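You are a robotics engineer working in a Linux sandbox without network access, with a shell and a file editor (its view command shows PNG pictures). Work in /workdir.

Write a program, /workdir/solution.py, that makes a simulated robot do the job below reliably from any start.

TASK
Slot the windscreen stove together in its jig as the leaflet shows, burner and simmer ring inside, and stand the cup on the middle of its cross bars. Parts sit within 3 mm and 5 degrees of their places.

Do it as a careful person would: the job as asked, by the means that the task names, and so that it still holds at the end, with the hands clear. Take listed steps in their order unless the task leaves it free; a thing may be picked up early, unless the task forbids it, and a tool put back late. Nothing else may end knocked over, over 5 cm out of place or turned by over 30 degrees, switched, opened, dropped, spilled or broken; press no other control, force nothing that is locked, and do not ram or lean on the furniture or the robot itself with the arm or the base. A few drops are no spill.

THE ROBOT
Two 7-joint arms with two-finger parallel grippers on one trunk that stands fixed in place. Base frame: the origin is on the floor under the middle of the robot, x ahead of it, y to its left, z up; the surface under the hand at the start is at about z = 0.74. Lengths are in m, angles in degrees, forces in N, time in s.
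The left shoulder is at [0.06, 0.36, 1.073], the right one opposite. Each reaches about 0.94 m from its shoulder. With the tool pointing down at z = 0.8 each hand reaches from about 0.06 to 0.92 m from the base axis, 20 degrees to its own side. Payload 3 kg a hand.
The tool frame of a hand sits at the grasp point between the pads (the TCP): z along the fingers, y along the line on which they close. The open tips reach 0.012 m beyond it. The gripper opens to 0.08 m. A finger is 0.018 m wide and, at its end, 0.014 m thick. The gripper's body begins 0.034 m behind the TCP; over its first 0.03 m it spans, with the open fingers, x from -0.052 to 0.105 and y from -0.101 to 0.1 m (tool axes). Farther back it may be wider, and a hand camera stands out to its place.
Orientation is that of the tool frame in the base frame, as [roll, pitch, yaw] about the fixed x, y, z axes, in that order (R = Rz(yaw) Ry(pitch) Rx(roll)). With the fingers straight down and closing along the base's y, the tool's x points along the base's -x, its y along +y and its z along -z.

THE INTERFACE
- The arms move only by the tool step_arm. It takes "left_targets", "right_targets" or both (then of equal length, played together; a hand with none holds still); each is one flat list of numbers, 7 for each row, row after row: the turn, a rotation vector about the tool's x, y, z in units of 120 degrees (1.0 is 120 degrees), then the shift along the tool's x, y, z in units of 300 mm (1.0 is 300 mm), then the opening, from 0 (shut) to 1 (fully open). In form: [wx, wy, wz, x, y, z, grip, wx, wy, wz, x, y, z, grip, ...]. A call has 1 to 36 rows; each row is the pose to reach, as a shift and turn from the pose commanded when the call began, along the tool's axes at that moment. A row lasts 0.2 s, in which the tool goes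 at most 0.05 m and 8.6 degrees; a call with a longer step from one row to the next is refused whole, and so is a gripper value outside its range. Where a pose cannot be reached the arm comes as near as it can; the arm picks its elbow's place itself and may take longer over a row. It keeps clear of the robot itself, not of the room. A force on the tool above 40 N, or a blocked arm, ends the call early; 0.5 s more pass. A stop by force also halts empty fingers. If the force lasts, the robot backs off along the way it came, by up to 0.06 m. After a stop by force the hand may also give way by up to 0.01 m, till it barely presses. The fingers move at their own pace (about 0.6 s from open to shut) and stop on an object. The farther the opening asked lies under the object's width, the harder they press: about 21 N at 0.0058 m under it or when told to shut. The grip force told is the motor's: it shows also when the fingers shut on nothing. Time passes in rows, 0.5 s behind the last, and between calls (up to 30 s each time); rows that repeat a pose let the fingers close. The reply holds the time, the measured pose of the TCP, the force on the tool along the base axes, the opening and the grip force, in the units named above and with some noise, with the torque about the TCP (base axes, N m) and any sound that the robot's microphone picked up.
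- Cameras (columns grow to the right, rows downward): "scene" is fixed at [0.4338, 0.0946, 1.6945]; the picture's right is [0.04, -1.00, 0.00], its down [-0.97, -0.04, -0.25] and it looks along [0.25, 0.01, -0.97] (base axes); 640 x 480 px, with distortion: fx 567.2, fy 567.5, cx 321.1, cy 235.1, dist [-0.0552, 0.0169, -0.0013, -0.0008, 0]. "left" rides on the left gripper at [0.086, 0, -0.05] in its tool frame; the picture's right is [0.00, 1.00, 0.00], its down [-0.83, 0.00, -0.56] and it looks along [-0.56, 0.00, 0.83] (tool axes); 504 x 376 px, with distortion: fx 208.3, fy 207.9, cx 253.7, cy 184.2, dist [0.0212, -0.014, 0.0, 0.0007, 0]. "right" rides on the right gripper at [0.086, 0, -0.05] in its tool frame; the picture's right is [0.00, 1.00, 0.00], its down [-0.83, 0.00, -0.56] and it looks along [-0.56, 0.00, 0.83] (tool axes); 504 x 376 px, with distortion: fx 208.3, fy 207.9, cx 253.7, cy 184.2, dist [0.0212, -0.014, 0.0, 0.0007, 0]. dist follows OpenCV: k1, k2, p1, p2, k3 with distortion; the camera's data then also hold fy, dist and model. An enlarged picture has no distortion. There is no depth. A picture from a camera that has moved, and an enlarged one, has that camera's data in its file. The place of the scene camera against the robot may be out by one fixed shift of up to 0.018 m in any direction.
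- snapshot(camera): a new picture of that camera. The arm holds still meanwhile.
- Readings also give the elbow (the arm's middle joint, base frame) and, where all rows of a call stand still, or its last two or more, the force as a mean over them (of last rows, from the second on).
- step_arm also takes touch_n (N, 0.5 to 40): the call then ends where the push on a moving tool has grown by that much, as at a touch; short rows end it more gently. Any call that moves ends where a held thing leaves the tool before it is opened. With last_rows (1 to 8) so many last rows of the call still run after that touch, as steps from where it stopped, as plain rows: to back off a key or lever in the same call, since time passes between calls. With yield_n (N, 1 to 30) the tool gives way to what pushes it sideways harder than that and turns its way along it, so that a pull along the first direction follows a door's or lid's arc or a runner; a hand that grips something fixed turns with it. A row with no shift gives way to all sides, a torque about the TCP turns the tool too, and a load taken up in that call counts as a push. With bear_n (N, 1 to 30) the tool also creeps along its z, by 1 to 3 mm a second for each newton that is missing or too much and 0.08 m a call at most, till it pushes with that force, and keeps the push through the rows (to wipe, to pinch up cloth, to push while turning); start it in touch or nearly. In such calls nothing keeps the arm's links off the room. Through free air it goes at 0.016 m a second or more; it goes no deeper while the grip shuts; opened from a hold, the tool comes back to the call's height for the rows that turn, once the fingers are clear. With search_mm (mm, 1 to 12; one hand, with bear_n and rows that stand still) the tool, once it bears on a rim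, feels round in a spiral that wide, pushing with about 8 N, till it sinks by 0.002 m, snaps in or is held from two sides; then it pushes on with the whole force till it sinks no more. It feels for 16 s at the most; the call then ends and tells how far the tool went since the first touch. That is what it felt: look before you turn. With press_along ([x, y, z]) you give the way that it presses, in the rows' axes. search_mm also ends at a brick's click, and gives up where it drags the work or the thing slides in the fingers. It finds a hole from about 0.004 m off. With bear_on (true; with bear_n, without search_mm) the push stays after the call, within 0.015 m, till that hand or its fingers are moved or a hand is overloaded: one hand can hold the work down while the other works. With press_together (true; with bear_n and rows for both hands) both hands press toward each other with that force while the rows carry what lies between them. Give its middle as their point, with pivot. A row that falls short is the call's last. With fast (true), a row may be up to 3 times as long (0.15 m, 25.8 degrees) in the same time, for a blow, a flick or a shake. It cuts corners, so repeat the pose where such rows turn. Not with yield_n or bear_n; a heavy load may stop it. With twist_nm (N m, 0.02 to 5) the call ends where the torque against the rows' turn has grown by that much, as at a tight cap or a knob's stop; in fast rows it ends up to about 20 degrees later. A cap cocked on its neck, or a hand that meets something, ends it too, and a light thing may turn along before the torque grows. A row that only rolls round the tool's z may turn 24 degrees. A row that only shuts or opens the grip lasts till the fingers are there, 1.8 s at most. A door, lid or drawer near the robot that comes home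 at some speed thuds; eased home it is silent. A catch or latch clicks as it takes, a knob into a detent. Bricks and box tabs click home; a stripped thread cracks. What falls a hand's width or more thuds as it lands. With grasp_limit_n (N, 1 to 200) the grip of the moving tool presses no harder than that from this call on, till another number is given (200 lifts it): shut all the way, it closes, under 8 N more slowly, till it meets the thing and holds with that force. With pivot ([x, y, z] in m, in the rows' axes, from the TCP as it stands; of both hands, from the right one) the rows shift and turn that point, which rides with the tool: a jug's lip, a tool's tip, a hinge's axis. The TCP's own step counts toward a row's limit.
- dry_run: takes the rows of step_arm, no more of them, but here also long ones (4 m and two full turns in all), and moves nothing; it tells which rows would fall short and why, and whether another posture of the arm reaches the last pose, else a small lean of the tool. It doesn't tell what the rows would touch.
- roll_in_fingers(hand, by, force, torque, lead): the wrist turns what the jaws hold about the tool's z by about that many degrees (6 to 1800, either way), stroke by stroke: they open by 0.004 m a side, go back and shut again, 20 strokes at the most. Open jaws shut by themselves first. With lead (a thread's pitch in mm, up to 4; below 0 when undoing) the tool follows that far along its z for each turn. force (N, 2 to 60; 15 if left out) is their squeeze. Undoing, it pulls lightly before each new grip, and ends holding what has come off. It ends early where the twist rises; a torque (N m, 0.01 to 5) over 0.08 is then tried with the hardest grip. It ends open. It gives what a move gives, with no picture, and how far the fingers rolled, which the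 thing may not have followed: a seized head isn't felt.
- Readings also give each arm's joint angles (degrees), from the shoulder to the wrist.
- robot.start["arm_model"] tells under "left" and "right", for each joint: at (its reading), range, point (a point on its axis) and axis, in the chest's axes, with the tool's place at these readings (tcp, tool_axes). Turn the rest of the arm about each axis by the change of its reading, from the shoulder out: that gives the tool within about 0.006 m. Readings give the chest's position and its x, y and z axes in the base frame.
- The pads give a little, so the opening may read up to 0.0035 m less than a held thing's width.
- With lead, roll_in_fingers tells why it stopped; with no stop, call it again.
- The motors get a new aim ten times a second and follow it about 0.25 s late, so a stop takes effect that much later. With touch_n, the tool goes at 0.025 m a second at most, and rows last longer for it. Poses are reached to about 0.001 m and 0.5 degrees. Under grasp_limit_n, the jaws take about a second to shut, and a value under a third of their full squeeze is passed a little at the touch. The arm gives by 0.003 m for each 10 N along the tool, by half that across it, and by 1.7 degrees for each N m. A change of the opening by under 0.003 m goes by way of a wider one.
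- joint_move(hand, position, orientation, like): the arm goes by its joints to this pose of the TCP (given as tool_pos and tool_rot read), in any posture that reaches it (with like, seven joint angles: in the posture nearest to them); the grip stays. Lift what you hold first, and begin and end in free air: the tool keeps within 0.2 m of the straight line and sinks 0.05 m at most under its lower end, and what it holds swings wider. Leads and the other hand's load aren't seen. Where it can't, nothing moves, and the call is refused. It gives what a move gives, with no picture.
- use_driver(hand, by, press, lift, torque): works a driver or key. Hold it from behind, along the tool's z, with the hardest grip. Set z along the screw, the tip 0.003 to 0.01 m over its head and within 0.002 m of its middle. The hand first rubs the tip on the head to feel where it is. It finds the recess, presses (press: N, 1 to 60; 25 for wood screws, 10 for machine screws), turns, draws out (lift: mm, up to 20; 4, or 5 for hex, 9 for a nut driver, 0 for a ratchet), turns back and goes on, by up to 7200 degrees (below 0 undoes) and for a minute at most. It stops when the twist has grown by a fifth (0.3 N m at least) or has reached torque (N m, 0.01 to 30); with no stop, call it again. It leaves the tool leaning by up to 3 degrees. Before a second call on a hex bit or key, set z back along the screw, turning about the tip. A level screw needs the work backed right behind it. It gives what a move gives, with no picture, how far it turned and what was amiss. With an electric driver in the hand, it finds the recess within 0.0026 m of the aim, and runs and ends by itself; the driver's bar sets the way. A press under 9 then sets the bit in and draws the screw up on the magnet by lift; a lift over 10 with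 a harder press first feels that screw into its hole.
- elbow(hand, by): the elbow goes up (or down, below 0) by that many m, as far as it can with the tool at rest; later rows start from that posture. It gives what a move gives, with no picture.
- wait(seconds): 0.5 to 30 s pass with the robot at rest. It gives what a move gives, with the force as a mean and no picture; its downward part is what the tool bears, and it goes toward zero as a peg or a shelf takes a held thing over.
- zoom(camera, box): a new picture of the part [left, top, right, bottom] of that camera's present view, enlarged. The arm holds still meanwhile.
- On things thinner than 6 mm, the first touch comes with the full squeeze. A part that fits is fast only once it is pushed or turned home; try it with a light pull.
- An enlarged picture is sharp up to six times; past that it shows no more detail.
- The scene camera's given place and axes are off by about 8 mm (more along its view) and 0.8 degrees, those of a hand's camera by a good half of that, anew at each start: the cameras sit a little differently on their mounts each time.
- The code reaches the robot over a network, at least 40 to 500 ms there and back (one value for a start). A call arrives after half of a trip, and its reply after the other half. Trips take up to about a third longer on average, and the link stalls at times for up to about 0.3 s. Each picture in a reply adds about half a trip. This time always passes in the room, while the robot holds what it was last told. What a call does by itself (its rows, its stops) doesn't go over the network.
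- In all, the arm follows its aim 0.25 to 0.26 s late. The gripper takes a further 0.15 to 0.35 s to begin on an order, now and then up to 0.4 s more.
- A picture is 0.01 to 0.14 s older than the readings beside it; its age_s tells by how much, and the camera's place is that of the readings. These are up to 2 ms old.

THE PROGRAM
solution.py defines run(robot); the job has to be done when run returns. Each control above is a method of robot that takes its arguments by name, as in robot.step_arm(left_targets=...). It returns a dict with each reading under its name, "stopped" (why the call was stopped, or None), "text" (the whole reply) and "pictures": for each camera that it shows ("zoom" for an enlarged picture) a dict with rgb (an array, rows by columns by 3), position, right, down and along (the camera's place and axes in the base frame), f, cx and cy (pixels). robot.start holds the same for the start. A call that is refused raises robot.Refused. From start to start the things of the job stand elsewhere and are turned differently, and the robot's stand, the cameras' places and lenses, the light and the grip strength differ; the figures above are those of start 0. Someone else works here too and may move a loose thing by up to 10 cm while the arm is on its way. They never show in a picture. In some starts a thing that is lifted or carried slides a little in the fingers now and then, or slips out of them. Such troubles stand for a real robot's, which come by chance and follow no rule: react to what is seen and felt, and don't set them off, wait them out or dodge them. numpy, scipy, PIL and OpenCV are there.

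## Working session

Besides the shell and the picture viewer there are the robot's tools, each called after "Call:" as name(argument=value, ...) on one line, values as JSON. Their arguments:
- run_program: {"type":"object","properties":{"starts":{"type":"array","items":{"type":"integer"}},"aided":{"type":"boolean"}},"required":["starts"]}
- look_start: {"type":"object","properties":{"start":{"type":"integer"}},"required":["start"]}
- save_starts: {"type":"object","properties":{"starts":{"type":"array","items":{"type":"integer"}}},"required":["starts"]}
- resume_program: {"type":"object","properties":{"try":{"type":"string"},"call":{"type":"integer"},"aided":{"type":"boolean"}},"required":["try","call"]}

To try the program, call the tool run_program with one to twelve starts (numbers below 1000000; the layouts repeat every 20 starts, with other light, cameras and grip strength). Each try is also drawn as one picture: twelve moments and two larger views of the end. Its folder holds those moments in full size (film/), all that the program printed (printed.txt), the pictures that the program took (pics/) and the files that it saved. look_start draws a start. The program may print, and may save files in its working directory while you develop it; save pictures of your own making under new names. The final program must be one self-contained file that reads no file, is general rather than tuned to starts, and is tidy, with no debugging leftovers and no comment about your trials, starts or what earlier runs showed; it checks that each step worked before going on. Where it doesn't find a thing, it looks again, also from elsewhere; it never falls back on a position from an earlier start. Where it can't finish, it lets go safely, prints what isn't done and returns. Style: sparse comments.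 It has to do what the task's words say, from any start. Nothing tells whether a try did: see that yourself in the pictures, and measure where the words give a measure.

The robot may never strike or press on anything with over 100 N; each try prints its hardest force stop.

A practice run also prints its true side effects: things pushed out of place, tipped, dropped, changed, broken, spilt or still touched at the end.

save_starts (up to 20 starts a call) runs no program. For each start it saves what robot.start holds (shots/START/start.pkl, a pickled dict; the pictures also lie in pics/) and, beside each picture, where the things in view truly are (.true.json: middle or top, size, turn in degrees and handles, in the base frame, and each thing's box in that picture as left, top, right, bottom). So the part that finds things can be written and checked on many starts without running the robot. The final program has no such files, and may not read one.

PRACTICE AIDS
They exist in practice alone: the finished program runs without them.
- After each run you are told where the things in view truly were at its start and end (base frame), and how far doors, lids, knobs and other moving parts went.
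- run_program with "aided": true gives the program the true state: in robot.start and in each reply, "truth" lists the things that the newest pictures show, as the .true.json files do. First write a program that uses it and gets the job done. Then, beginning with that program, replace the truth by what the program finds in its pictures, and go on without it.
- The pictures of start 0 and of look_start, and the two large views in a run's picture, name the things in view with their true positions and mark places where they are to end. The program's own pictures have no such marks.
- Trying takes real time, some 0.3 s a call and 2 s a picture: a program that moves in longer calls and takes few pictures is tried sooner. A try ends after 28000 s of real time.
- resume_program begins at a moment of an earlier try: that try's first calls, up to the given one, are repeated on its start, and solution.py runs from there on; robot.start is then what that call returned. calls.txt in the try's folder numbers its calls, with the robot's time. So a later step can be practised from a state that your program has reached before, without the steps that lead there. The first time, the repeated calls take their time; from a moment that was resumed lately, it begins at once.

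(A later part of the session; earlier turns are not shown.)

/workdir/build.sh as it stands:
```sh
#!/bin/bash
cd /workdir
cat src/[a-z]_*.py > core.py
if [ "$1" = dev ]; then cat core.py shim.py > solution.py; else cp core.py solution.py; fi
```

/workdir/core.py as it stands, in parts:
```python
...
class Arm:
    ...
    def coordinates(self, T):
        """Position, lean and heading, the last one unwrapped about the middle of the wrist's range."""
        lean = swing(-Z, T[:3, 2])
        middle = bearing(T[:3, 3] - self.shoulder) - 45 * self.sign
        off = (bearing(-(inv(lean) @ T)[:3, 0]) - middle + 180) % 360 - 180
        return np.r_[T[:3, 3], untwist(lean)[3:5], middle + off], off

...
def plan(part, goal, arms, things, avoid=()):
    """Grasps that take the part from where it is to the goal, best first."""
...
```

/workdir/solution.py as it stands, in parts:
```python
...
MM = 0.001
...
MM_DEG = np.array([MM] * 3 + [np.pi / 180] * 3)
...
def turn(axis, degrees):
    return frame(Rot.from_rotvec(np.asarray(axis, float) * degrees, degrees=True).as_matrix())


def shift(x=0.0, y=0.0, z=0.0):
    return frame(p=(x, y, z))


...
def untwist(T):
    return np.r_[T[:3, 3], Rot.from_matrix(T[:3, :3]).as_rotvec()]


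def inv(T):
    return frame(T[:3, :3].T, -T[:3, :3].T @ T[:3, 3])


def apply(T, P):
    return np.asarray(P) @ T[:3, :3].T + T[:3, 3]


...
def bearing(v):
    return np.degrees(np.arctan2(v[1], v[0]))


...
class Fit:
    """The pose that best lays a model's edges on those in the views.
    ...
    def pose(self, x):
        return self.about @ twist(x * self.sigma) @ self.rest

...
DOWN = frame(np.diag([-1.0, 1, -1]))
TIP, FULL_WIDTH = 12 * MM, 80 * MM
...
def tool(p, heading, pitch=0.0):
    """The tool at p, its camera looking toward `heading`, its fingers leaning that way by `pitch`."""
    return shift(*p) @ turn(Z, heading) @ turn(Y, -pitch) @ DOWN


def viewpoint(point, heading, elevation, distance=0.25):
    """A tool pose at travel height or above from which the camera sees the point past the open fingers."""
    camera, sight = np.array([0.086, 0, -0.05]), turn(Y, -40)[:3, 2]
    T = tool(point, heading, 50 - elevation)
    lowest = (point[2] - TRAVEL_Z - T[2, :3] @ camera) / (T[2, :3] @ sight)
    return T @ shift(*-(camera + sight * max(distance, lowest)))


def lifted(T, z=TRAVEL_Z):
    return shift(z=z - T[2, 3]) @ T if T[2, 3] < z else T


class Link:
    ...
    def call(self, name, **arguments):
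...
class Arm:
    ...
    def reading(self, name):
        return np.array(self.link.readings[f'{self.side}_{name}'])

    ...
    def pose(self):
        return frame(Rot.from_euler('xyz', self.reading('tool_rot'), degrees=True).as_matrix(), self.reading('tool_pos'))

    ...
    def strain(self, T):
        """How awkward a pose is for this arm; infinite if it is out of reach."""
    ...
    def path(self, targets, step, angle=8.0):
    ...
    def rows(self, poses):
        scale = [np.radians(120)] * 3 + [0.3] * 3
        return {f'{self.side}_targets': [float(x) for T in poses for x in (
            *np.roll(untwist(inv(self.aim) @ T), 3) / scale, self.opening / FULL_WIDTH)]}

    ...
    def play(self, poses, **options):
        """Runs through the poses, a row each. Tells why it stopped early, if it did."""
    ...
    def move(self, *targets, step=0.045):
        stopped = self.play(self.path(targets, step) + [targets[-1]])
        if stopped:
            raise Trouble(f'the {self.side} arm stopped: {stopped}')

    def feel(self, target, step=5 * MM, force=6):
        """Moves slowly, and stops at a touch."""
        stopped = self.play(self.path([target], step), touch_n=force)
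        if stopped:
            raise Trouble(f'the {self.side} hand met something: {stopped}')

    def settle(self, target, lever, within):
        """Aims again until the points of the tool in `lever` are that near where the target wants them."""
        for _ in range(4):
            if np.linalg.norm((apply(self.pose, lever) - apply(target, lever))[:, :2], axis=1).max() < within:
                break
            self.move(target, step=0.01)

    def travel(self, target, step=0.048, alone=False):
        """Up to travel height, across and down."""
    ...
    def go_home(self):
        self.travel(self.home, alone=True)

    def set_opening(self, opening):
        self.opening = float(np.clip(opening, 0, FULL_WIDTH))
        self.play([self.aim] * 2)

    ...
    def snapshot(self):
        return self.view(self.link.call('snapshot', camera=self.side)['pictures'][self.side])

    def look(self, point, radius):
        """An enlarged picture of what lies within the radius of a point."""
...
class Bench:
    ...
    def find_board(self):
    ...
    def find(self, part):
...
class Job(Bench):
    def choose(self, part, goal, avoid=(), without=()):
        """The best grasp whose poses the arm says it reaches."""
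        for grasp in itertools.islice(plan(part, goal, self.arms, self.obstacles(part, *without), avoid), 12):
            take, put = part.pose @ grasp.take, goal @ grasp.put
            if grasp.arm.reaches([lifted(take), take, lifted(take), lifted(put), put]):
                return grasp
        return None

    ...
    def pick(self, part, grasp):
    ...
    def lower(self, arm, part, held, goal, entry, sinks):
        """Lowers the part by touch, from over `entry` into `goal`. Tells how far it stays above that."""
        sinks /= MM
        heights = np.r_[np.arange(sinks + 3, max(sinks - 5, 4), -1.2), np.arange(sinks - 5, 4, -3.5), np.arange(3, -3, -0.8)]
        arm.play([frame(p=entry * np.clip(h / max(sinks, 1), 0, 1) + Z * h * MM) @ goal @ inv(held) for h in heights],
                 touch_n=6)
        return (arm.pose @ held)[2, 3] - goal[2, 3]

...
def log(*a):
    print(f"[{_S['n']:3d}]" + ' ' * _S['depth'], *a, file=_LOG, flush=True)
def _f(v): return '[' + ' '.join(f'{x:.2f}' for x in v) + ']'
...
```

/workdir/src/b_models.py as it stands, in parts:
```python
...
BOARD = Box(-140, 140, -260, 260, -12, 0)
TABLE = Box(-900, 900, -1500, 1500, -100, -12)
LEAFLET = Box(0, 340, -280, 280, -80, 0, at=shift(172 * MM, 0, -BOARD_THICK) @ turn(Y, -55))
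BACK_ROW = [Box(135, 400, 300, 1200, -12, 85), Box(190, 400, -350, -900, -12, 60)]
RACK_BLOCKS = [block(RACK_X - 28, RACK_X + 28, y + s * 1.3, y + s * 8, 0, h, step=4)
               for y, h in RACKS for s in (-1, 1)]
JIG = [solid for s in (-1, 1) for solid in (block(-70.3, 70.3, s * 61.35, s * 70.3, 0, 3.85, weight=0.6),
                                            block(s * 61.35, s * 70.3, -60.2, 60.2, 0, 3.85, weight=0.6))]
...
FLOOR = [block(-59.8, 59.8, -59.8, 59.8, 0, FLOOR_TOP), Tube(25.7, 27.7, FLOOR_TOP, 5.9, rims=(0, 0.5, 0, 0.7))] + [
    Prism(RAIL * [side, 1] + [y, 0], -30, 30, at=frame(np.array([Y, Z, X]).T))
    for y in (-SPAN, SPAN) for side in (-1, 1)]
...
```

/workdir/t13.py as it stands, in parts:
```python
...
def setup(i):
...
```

View /workdir/tmp/a.png

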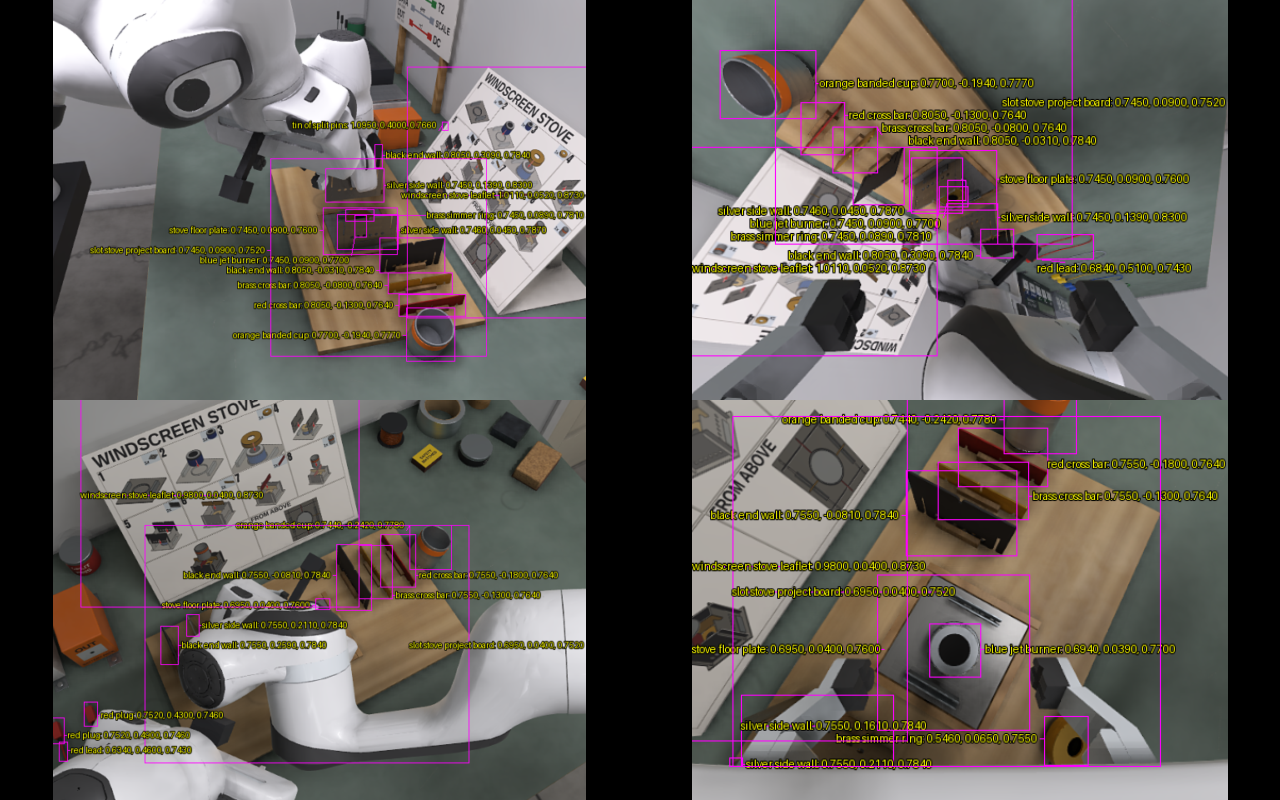

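```bash
cd /workdir && cat > exp2.py <<'E'

def snap(job, name):
    ims = [a.snapshot().rgb[..., ::-1] for a in job.arms] + [cv2.resize(job.link.call('snapshot', camera='scene')['pictures']['scene']['rgb'][..., ::-1], (504, 376))]
    cv2.imwrite(name + '.jpg', np.hstack(ims))

def dry(arm, targets):
    return arm.link.call('dry_run', **arm.rows(arm.path(targets, 0.15, 40)[:36]))['text'][:300]

def experiment(job):
    job.find_board(); L, R = job.arms
    for k, y in ((2, 0.15), (6, -0.19)):
        part = job.kit[k]; job.find(part)
        spot = job.board @ shift(-0.07, y)
        g = job.choose(part, spot); arm = g.arm; held = job.pick(part, g)
        spot = spot @ g.put @ inv(g.take)
        arm.travel(shift(z=0.02) @ spot @ inv(held))
        tilt = 40 if k == 2 else -20
        arm.move(shift(z=0.004 if k == 2 else 0.02) @ spot @ inv(held), step=0.01)
        S = job.board @ shift(-0.07, y, 0.003 if k == 2 else 0.02) @ turn(X, -tilt) @ inv(job.board @ shift(-0.07, y)) @ spot
        arm.move(S @ inv(held), step=0.01)
        arm.set_opening(0.06); arm.move(shift(z=0.1) @ arm.aim)
        flat = job.board @ shift(-0.07, y, 0.001) @ turn(X, -90 * np.sign(tilt))
        c = apply(flat, part.middle); views = []
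        arm.opening = FULL_WIDTH
        for h in (-30, 40):
            arm.travel(viewpoint(c, h, 55)); views.append(arm.look(c, 0.12))
        fits = [Fit(views, part.solids, flat @ shift(*part.middle) @ turn(Y, a) @ shift(*-part.middle), (10, 0.5, 15, 0.5, 8, 0.5), flat @ shift(*part.middle)) for a in (0, 180)]
        part.pose = max(fits, key=lambda f: f.score).T
        c = part.centre; up = part.pose[:3, 2]
        heading = (bearing(part.pose[:3, 0]) + 90) % 180 - 90
        T = tool(c, heading); T = T @ shift(x=0.030); T[2, 3] = job.board[2, 3] + TIP
        arm.opening = min(part.height + 0.016, FULL_WIDTH)
        arm.travel(shift(z=0.012) @ T); arm.settle(shift(z=0.012) @ T, np.zeros((1, 3)), 1 * MM)
        st = arm.play([shift(z=z * MM) @ T for z in np.arange(8, -3, -0.7)], touch_n=3)
        log('touch', st, (arm.pose[2, 3] - T[2, 3]) / MM, arm.reading('ft_force'))
        arm.set_opening(0); held = inv(arm.pose) @ part.pose
        log('width', arm.width / MM, (arm.pose[2, 3] - T[2, 3]) / MM, arm.reading('ft_force'), 'held', _f(untwist(held) / MM_DEG))
        arm.move(shift(z=0.02) @ arm.aim, step=0.005); arm.move(lifted(arm.aim))
        log('width', arm.width / MM); snap(job, f'e{k}a')
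        if arm.width < 0.01: continue
        B = arm.other
        best = []
        for head in range(0, 360, 15):
            for az in range(0, 360, 15):
                P = shift(0.47, 0, 1.02) @ turn(Z, az) @ turn(X, 45) @ turn(Z, -az) @ turn(Z, head) @ DOWN
                G = P @ held
                xa = inv(held)[0, 3]
                for yaw in (0, 180):
                    hb = shift(-np.sign(xa) * 0.030, 0, part.height - part.depth) @ turn(Z, yaw) @ DOWN @ shift(z=-TIP)
                    TB = G @ hb
                    if TB[2, 2] < -0.6:
                        best.append((arm.strain(P) + B.strain(TB) + 3 * (P[1, 2] * arm.sign + TB[1, 2] * B.sign), P, hb, head, az, yaw))
        best.sort(key=lambda b: b[0])
        for cost, P, hb, head, az, yaw in best[:8]:
            B.go_home(); t = dry(arm, [P]); log('A', round(cost, 2), head, az, yaw, t)
            if 'short' in t: continue
            arm.move(P); G = arm.pose @ held
            ok = None
            for x in (42, 35, 28, 20, 10, 0):
                h = shift(-np.sign(xa) * (x * MM - 0.030)) @ hb
                t = dry(B, [G @ h @ shift(z=-0.06), G @ h]); log(' B', x, t)
                if 'short' not in t and x >= 28: ok = h
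            if ok is not None: break
        if ok is None: arm.set_opening(0.08); continue
        B.opening = 0.03; B.move(G @ ok @ shift(z=-0.05)); snap(job, f'e{k}b')
        views = [a.look(apply(G, part.middle), 0.08) for a in job.arms]
        fit = Fit(views, part.solids, G, (3, 3, 1.5, 2, 4, 2), G @ shift(*part.middle)); G = fit.T
        B.feel(G @ ok); B.set_opening(0); log('B width', B.width / MM, B.reading('ft_force'), arm.reading('ft_force')); snap(job, f'e{k}c')
        held = inv(B.pose) @ G
        arm.set_opening(part.height + 0.016); arm.move(arm.aim @ shift(z=-0.06), step=0.02); arm.go_home()
        log('B width', B.width / MM)
        rack = job.board @ part.rack
        rack = min((rack, rack @ turn(Z, 180)), key=lambda S: B.strain(S @ inv(held)))
        B.travel(shift(z=0.06) @ rack @ inv(held))
        fit = Fit([B.look(apply(B.pose @ held, part.middle), 0.08)], part.solids, B.pose @ held, (3, 1, 3, 1, 4, 1), B.pose)
        snap(job, f'e{k}d')
        B.move(shift(z=0.015) @ rack @ inv(held)); B.settle(shift(z=0.015) @ rack @ inv(held), np.zeros((1, 3)), 0.3 * MM)
        log('rack', job.lower(B, part, held, rack, np.zeros(3), 0.012)); B.set_opening(0.02); B.move(lifted(B.aim)); B.opening = FULL_WIDTH
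    B = R
    P = tool((0.47, 0.003, 1.05), -90, 90)
    for roll in (0, 90, -90, 180):
        log('face A', roll, dry(L, [P @ turn(Z, roll)]))
    R.go_home(); L.opening = 0.054; L.move(P); R.opening = 0.07
    for roll in (90, -90):
        for gap in (30, 14, 6, 0, -10):
            Q = P @ shift(z=gap * MM) @ turn(X, 180) @ turn(Z, roll)
            log('face B', roll, gap, dry(R, [Q @ shift(z=-0.08), Q]))

def run(robot):
    job = Job(robot)
    try: experiment(job)
    except Exception: log(traceback.format_exc())
    print('done')
E
./build.sh dev && cat exp2.py >> solution.py && python3 -c "import ast;ast.parse(open('solution.py').read())"
```

```text
(no output)
```

Call:
run_program(starts=[9], aided=true)

```text
start 9: the program ran to its end; ended at 118 s after 73 calls; force stops 0; side effects: ss side0 is still touched; picture: runs/016_start9/film.png
truly, at the start (base frame, m): blue jet burner middle [0.775, 0.012, 0.767], turned -89.0 degrees; brass simmer ring middle [0.576, 0.413, 0.748], turned 129.0 degrees; silver side wall middle [0.705, 0.161, 0.784], turned 0.0 degrees; silver side wall middle [0.705, 0.211, 0.784], turned 0.0 degrees; black end wall middle [0.705, 0.259, 0.784], turned 0.0 degrees; black end wall middle [0.705, -0.081, 0.784], turned 0.0 degrees; brass cross bar middle [0.705, -0.13, 0.764], turned 0.0 degrees; red cross bar middle [0.705, -0.18, 0.764], turned 0.0 degrees; orange banded cup middle [0.475, -0.008, 0.771], turned 49.0 degrees; red plug middle [0.702, 0.43, 0.746], turned -90.0 degrees; red lead middle [0.584, 0.46, 0.743]; stove floor plate middle [0.645, 0.04, 0.76], turned -90.0 degrees; slot stove project board middle [0.645, 0.04, 0.752], turned -90.0 degrees; red plug middle [0.702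, 0.49, 0.746], turned -90.0 degrees; windscreen stove leaflet middle [0.921, 0.062, 0.873], turned -89.0 degrees; grey plug middle [0.701, 0.57, 0.745], turned -90.0 degrees
truly, at the end (base frame, m): blue jet burner middle [0.775, 0.012, 0.767], turned -89.0 degrees; brass simmer ring middle [0.576, 0.413, 0.748], turned 129.0 degrees; silver side wall middle [0.668, 0.151, 0.923], turned -19.0 degrees; silver side wall middle [0.705, 0.212, 0.784], turned 0.0 degrees; black end wall middle [0.705, 0.259, 0.784], turned 0.0 degrees; black end wall middle [0.705, -0.081, 0.784], turned 0.0 degrees; brass cross bar middle [0.705, -0.13, 0.764], turned 0.0 degrees; red cross bar middle [0.705, -0.18, 0.764], turned 0.0 degrees; orange banded cup middle [0.475, -0.008, 0.771], turned 49.0 degrees; stove floor plate middle [0.645, 0.04, 0.76], turned -90.0 degrees; slot stove project board middle [0.645, 0.04, 0.752], turned -90.0 degrees; windscreen stove leaflet middle [0.921, 0.062, 0.873], turned -89.0 degrees; red plug middle [0.702, 0.43, 0.746], turned -90.0 degrees; red lead middle [0.584, 0.46, 0.743]; red plug middle [0.702, 0.49, 0.746], turned -90.0 degrees; tin of split pins middle [0.995, 0.35, 0.766], turned -104.0 degrees
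done
```

```bash
cd /workdir && d=$(ls -d runs/*start9 | tail -1); grep -v settle $d/log.txt | cut -c1-250; ls $d/*.jpg | grep /e
```

```text
[ 18] calibrate -> (True, '[645.00 40.52 752.81 0.02 -0.01 0.08]', '[1.60 -2.84 -5.42 -0.02 -0.32 -0.02]', '[2.29 -0.62 2.31 0.11 0.02 -0.58]')
[ 22] fit17 study 0.94 0.93/458 0.94/387 d [-0.07 -0.38 -0.23 -2.03 0.08 -0.04] at [59.93 119.62 -0.23 -2.03 0.08 -0.04]
[ 23] choose -> left h0/0 pitch 0 tip [0.00 0.00 -28.00] cost 0.7
[ 26] fit18 pick 0.88 0.86/221 d [-0.02 2.00 0.01 0.23 0.11 -0.08] at [59.91 122.00 0.01 0.23 0.11 -0.08]
[ 29]    TRUTH silver side wall [0.705, 0.16, 0.784] 0 0.0
[ 30]    TRUTH silver side wall [0.706, 0.162, 0.8] 0 0.0
[ 31]    TRUTH silver side wall [0.574, 0.187, 0.803] 0 0.0
[ 32]    TRUTH silver side wall [0.575, 0.19, 0.788] 0 0.0
[ 33]    TRUTH silver side wall [0.576, 0.211, 0.78] 40 0.0
[ 34]    TRUTH silver side wall [0.576, 0.22, 0.766] 65 1.0
[ 35]    TRUTH silver side wall [0.576, 0.216, 0.753] 90 2.0
[ 39] fit19 experiment 0.95 0.94/485 0.95/485 d [0.46 0.22 -6.24 0.14 -2.05 0.09] at [-68.40 143.78 0.70 -89.85 -1.54 1.68]
[ 39] fit20 experiment 0.53 0.52/485 0.54/484 d [0.25 0.09 -6.36 0.37 -2.11 0.04] at [-70.93 207.62 1.12 -2.37 126.65 -125.82]
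[ 42] step_arm left 16 {'touch_n': 3} F [-0.9, -0.2, 0.7] w 0.08 t 77.1 ['stopped in row 16 (left hand): touch']
[ 42]    TRUTH silver side wall [0.705, 0.212, 0.784] 3 0.0
[ 42]    TRUTH black end wall [0.705, 0.259, 0.784] 3 0.0
[ 42]    TRUTH black end wall [0.705, -0.081, 0.784] 3 0.0
[ 42] touch stopped in row 16 (left hand): the force on the tool changed by as much as was asked; the commanded pose now lies on the row's line, as far along as the tool got -0.3069471143755109 [-0.9 -0.2  0.7]
[ 43]    TRUTH silver side wall [0.576, 0.218, 0.753] 90 2.0
[ 43] width 63.0 -0.3069471143755109 [-0.6  0.5 -0.7] held [-29.13 -33.60 11.13 -0.12 -127.55 -126.75]
[ 44]    TRUTH silver side wall [0.576, 0.218, 0.772] 90 2.0
[ 45]    TRUTH silver side wall [0.577, 0.216, 0.914] 90 2.0
[ 45] width 63.0
[ 46]    TRUTH silver side wall [0.576, 0.216, 0.914] 90 2.0
[ 49]    TRUTH silver side wall [0.576, 0.216, 0.913] 90 2.0
[ 50]    TRUTH silver side wall [0.577, 0.216, 0.913] 90 2.0
[ 50] A -3.87 195 180 180 every row is in reach
[ 51]    TRUTH silver side wall [0.444, -0.01, 1.015] 50 -163.0
[ 52]    TRUTH silver side wall [0.441, -0.014, 1.018] 47 -168.0
[ 53]  B 42 every row is in reach
[ 54]  B 35 every row is in reach
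[ 55]  B 28 every row is in reach
[ 56]  B 20 every row is in reach
[ 57]  B 10 every row is in reach
[ 58]  B 0 every row is in reach
[ 64] fit21 experiment 0.87 0.93/379 0.79/353 d [1.42 2.17 1.34 0.02 0.04 2.17] at [-213.06 -32.06 243.21 -19.27 65.43 -158.25]
[ 66]    TRUTH silver side wall [0.441, -0.014, 1.017] 47 -168.0
[ 66] B width 1.2999999999999998 [-0.6  1.2  0.2] [-0.3  0.3 -1.9]
[ 70]    TRUTH silver side wall [0.441, -0.015, 1.017] 47 -168.0
[ 72] B width 1.2999999999999998
[ 73] step_arm right 26 {} F [0.9, 0.0, 0.0] w 0.0013 t 117.9 ['right hand out of reach, approached as far as the arm can: row 25 (row 25: the arm is stretched; short by 0.004 m and 2.0 degrees)']
[ 73]    TRUTH silver side wall [0.668, 0.151, 0.924] 5 -19.0
[ 73] Traceback (most recent call last):
  File "solution.py", line 1355, in run
    try: experiment(job)
         ~~~~~~~~~~^^^^^
  File "solution.py", line 1338, in experiment
    B.travel(shift(z=0.06) @ rack @ inv(held))
    ~~~~~~~~^^^^^^^^^^^^^^^^^^^^^^^^^^^^^^^^^^
  File "solution.py", line 703, in travel
    self.move(*stops, step=step)
    ~~~~~~~~~^^^^^^^^^^^^^^^^^^^
  File "solution.py", line 681, in move
    raise Trouble(f'the {self.side} arm stopped: {stopped}')
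<run_path>.Trouble: the right arm stopped: it fell short

runs/016_start9/e2a.jpg
runs/016_start9/e2b.jpg
runs/016_start9/e2c.jpg
```

```bash
cd /workdir && python3 - <<'E'
import cv2, numpy as np
ims=[cv2.imread(f'runs/016_start9/e2{s}.jpg') for s in 'abc']
cv2.imwrite('tmp/a.png',cv2.resize(np.vstack(ims),None,fx=0.85,fy=0.85,interpolation=cv2.INTER_AREA))
E
```

```text
(no output)
```

View /workdir/tmp/a.png

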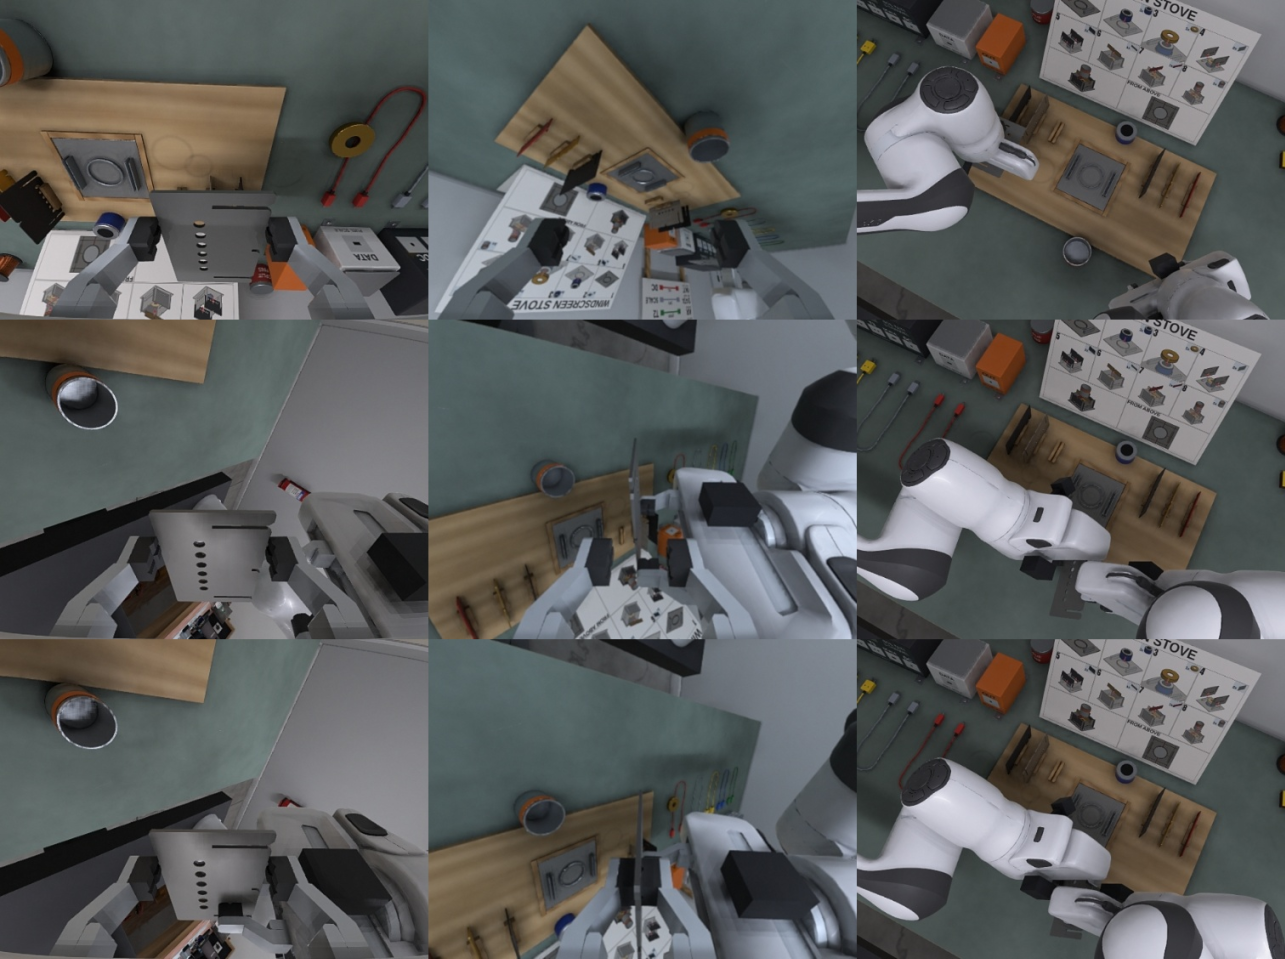

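```bash
cd /workdir && grep -h " dry " runs/015_start*/log.txt | sed 's/.*dry //' | cut -c1-170 | sed -E 's/rows? [0-9, and]+/R/g; s/[0-9.]+ m and [0-9.]+/X/' | sort | uniq -c | sort -rn | head -8; grep " dry " runs/015_start18/log.txt | head -4 | cut -c1-260; for s in 11 12 14 15 16 18 19; do echo "== $s $(grep calibrate runs/015_start$s/log.txt | grep -- '->' | cut -c27-70)"; tail -22 runs/015_start$s/log.txt | grep -E "measure|lower|inspect|settle" | tail -4 | cut -c1-150; done
```

```text
      8 right hand would fall short: R(R: joint 7 at its end (1 is at the shoulder); short by X degrees; another posture of t
      2 left hand would fall short: R(R: the arm is stretched; short by X degrees; another posture of the arm reaches the last pose)
[ 54]  dry right hand would fall short: row 6, 7, 8, 9, 10, 11, 12, 13, 14 (row 6: joint 7 at its end (1 is at the shoulder); short by 0.006 m and 67.0 degrees; another posture of the arm reaches the last pose)
[ 55]  dry right hand would fall short: row 6, 7, 8, 9, 10, 11, 12, 13, 14 (row 6: joint 7 at its end (1 is at the shoulder); short by 0.006 m and 67.0 degrees; another posture of the arm reaches the last pose)
[ 80]   dry right hand would fall short: row 6, 7, 8, 9, 10, 11, 12, 13, 14 (row 6: joint 7 at its end (1 is at the shoulder); short by 0.006 m and 66.0 degrees; another posture of the arm reaches the last pose)
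[ 81]   dry right hand would fall short: row 6, 7, 8, 9, 10, 11, 12, 13, 14 (row 6: joint 7 at its end (1 is at the shoulder); short by 0.006 m and 66.0 degrees; another posture of the arm reaches the last pose)
== 11 '[694.95 -9.65 752.78 -0.00 0.02 0.14]', '[1
[248]  fit60 measure 0.83 0.81/301 0.84/167 d [0.39 0.15 -0.37 -0.21 -0.20 0.01] at [-0.68 2.98 109.00 -0.18 -0.51 29.94]
[250]  settle 1 [0.01 0.15 -1.41 0.06 -0.11 0.10]
[251]  lower -> gap 0.80 off [0.82 -0.39 0.80 -0.11 0.01 -0.11]
[256]  fit61 inspect 0.70 0.75/292 0.65/291 d [0.12 -0.11 0.14 0.17 0.07 0.00] at [2.05 0.55 79.64 0.04 0.10 29.89]
== 12 '[644.90 90.15 752.69 0.00 -0.00 0.07]', '[-
[238]  fit60 measure 0.73 0.75/188 0.70/297 d [-0.63 -0.48 0.49 0.29 -0.07 -0.01] at [2.11 -1.07 107.48 -0.09 -0.13 -0.04]
[239]  settle 0 [-0.13 -0.48 -0.37 0.15 -0.08 -0.08]
[240]  lower -> gap 0.28 off [0.19 0.09 0.28 -0.05 -0.04 -0.03]
[245]  fit61 inspect 0.81 0.77/282 0.81/293 d [-0.16 -0.34 -0.07 -0.10 0.13 0.00] at [-0.18 0.17 78.91 -0.15 0.08 -0.03]
== 14 '[744.96 -59.88 752.64 0.02 0.01 0.01]', '[1
[236]  fit55 measure 0.76 0.85/138 0.70/295 d [-0.71 -0.50 0.45 0.11 -0.01 0.01] at [1.06 -1.28 107.82 0.06 -0.30 -30.05]
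[237]  settle 0 [0.44 0.29 0.14 0.26 -0.26 -0.07]
[238]  lower -> gap 0.80 off [-0.09 0.78 0.80 0.03 0.14 -0.01]
[243]  fit56 inspect 0.77 0.69/290 0.84/291 d [-0.44 -0.27 -0.44 -0.10 0.01 0.00] at [0.31 0.93 79.06 -0.03 0.16 -30.01]
== 15 '[744.95 -60.07 752.47 -0.01 0.01 -0.01]', '
[230]  fit57 measure 0.80 0.86/144 0.76/295 d [-0.11 -0.47 0.17 0.00 -0.35 0.02] at [1.17 -0.99 107.43 0.57 -0.29 -30.09]
[232]  settle 1 [-0.29 -0.51 0.04 0.00 -0.10 0.02]
[233]  lower -> gap 1.01 off [-0.05 0.76 1.01 0.18 -0.10 -0.02]
[238]  fit58 inspect 0.75 0.70/288 0.81/291 d [-0.46 -0.67 -0.18 -0.36 0.25 0.00] at [-0.25 0.29 79.53 -0.14 0.19 -30.02]
== 16 '[744.91 -9.71 751.84 0.02 0.02 -0.15]', '[-
[233]  fit58 measure 0.70 0.72/304 0.67/208 d [-0.29 1.39 0.01 -0.44 -0.52 -0.01] at [1.58 -0.01 107.33 0.29 -0.73 -14.69]
[234]  settle 0 [-0.18 0.14 0.20 0.18 -0.30 0.24]
[235]  lower -> gap 0.98 off [0.22 0.53 0.98 0.23 -0.02 0.03]
[240]  fit59 inspect 0.74 0.76/296 0.70/288 d [-0.09 0.30 -0.34 -0.17 0.04 0.00] at [0.33 0.02 79.34 0.06 0.01 -14.97]
== 18 '[745.05 -9.87 752.50 -0.00 -0.01 0.11]', '[
[347]  fit79 measure 0.68 0.62/295 0.81/149 d [0.17 -0.34 0.09 -0.50 0.04 0.04] at [1.83 0.30 110.16 0.18 -0.25 29.74]
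[348]  settle 0 [-0.18 0.57 -1.25 -0.04 0.15 -0.30]
[349]  lower -> gap 0.16 off [-0.73 -0.06 0.16 0.09 -0.06 0.11]
[354]  fit80 inspect 0.70 0.72/291 0.67/290 d [-0.03 0.47 0.83 -0.05 0.09 0.00] at [-0.40 -0.44 79.68 0.03 0.04 30.11]
== 19 '[694.90 90.10 752.19 0.00 0.01 0.03]', '[5.
[233]  fit55 measure 0.67 0.66/289 0.65/170 d [0.63 0.67 0.14 0.07 0.40 0.01] at [-1.54 1.56 108.30 0.34 0.38 30.39]
[235]  settle 1 [-0.44 0.24 0.82 -0.03 0.12 0.11]
[236]  lower -> gap 0.79 off [0.69 -0.22 0.79 0.22 0.07 -0.11]
[241]  fit56 inspect 0.71 0.75/286 0.64/280 d [-0.00 -0.35 0.04 0.20 -0.15 0.00] at [0.76 0.54 79.53 0.44 0.03 29.89]
```

```bash
cd /workdir && cat > t17.py <<'E'
from t13 import *
arms,board,kit=setup(18); p=kit[1]; kit[0].pose=board@kit[0].goal
things=[([BOARD,TABLE],board),([LEAFLET]+BACK_ROW,board),(RACK_BLOCKS+JIG,board),(FLOOR,board)]+[(q.solids,q.pose) for q in kit if q is not p]
goal=board@p.goal
for g in itertools.islice(plan(p,goal,arms,things),8):
    T=p.pose@g.take; U=goal@g.put
    print(g.arm.side, np.round(g.arm.coordinates(T)[0],2), round(g.arm.coordinates(T)[1]), round(g.arm.coordinates(lifted(T))[1]), np.round(g.arm.coordinates(U)[0],2), round(g.arm.coordinates(U)[1]), round(g.cost,1))
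s=arms[0].link.robot.start
print(s['arm_model']['right']['range'], s['arm_model']['right']['axis'][6], s['right_joint angles'])
E
python3 t17.py; cat refit.py; cat t11.py | head -12; cat dev.py | head -30
```

```text
right [  0.87  -0.03   0.77   0.26  -0.45 210.  ] 143 143 [  0.74  -0.01   0.79  -0.14  -0.51 165.  ] 93 10.1
right [  0.87  -0.03   0.77   0.26  -0.45 210.  ] 143 143 [  0.74  -0.01   0.79  -0.14  -0.51 165.  ] 93 10.7
[[-164.0, 164.0], [-99.0, 99.0], [-164.0, 164.0], [6.0, 174.0], [-164.0, 164.0], [-33.0, 179.0], [-209.0, 119.0]] [0.0001, 0.0001, -1.0] [7.6, 8.2, 4.7, 113.9, -0.8, 57.9, 12.7]
from core import *
from dev import *
import core
def views_of(d):
    out=[]
    for v in d['views']:
        V=View(dict(rgb=v['rgb'],right=X,down=Y,along=Z,position=[0,0,0],f=v['f'][0],fy=v['f'][1],cx=v['c'][0],cy=v['c'][1],dist=v['dist']),v['T'])
        V.hands=[([Box(*(np.c_[lo,hi].ravel()/MM)) for lo,hi in s],T) for s,T in v['hands']]; V.side=v['side']; V.tool=v['tool']
        out.append(V)
    return out
def others_of(d,kit):
    return [(RACK_BLOCKS+JIG,d['board']),(FLOOR,d['floor'])]+[(p.solids,T) for i,(p,T) in enumerate(zip(kit,d['poses'])) if T is not None and i!=d['part']]
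def unroll(view,T,side,rr,zz,k=14):
    # picture in the plane through the axis that touches the silhouette
    eye=apply(inv(T),view.eye); a=np.arctan2(eye[1],eye[0])+side
    R,H=np.meshgrid(np.arange(*rr,1/k),np.arange(zz[1],zz[0],-1/k))
    P=np.stack([R*np.cos(a),R*np.sin(a),H],-1)*MM
    im=sample(view.rgb,view.project(apply(T,P)))[...,::-1].copy(); im=(255*(im/255.)**.7).astype(np.uint8)
    for r in range(int(rr[0]),int(rr[1])+1): cv2.line(im,(int((r-rr[0])*k),0),(int((r-rr[0])*k),8 if r%5 else 22),(0,255,255),1)
    for z in range(int(zz[0]),int(zz[1])+1): cv2.line(im,(0,int((zz[1]-z)*k)),(8 if z%5 else 22,int((zz[1]-z)*k)),(0,255,255),1)
    return im
if __name__=='__main__':
    d=load('runs/011_start10/f021.pkl'); vs=views_of(d); T=shift(.526,-.116,.7518); print(d['T'])
    ims=[unroll(v,T,s*np.pi/2*0.9,(20,35),(-5,66),11) for v in vs for s in(-1,1)]
    def wrap(v,r,k=11):
        eye=apply(inv(T),v.eye); a=np.arctan2(eye[1],eye[0])
        A,H=np.meshgrid(a+np.arange(-1.3,1.3,.01),np.arange(66,-5,-1/k))
        im=sample(v.rgb,v.project(apply(T,np.stack([r*np.cos(A),r*np.sin(A),H],-1)*MM)))[...,::-1].copy()
        for z in range(-5,67): cv2.line(im,(0,int((66-z)*k)),(8 if z%5 else 22,int((66-z)*k)),(0,255,255),1)
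        return im
    cv2.imwrite('tmp/a.png',np.hstack(ims+[wrap(v,29) for v in vs]))
from vis import *
from dev import *
import json
def truth(i):
    T={}
    for f in glob.glob(f'shots/{i}/pics/*.true.json'):
        for t in json.load(open(f))['things']: T[t['name']]=t
    return T
if __name__=='__main__':
  ims=[]
  for i,c in ((0,'scene'),(2,'scene'),(3,'scene'),(9,'scene'),(0,'left'),(2,'left'),(11,'left'),(29,'left')):
    d=load(f'shots/{i}/start.pkl'); b=np.array(truth(i)['stove floor plate']['centre']); v=View(d['pictures'][c])
import pickle,glob,sys,cv2,numpy as np
from mont import mont
np.set_printoptions(precision=2,suppress=True,linewidth=170)
def load(f): return pickle.load(open(f,'rb'))
def draw(fit,k=2):
    ims=[]
    for m in getattr(fit,'marks',[]):
        v,uv,good=m[:3]
        im=cv2.resize(v.rgb[...,::-1],None,fx=k,fy=k,interpolation=cv2.INTER_CUBIC)
        im=(255*(im/255.)**0.75).astype(np.uint8)
        for p,g in zip(uv,good): cv2.circle(im,tuple(np.round((p*k+(k-1)/2)*16).astype(int)),14,(0,255,0) if g else (0,0,255),-1,cv2.LINE_AA,4)
        cv2.putText(im,f'{fit.score:.2f}',(3,16),0,0.6,(0,255,255),2)
        ims.append(im)
    return ims
```

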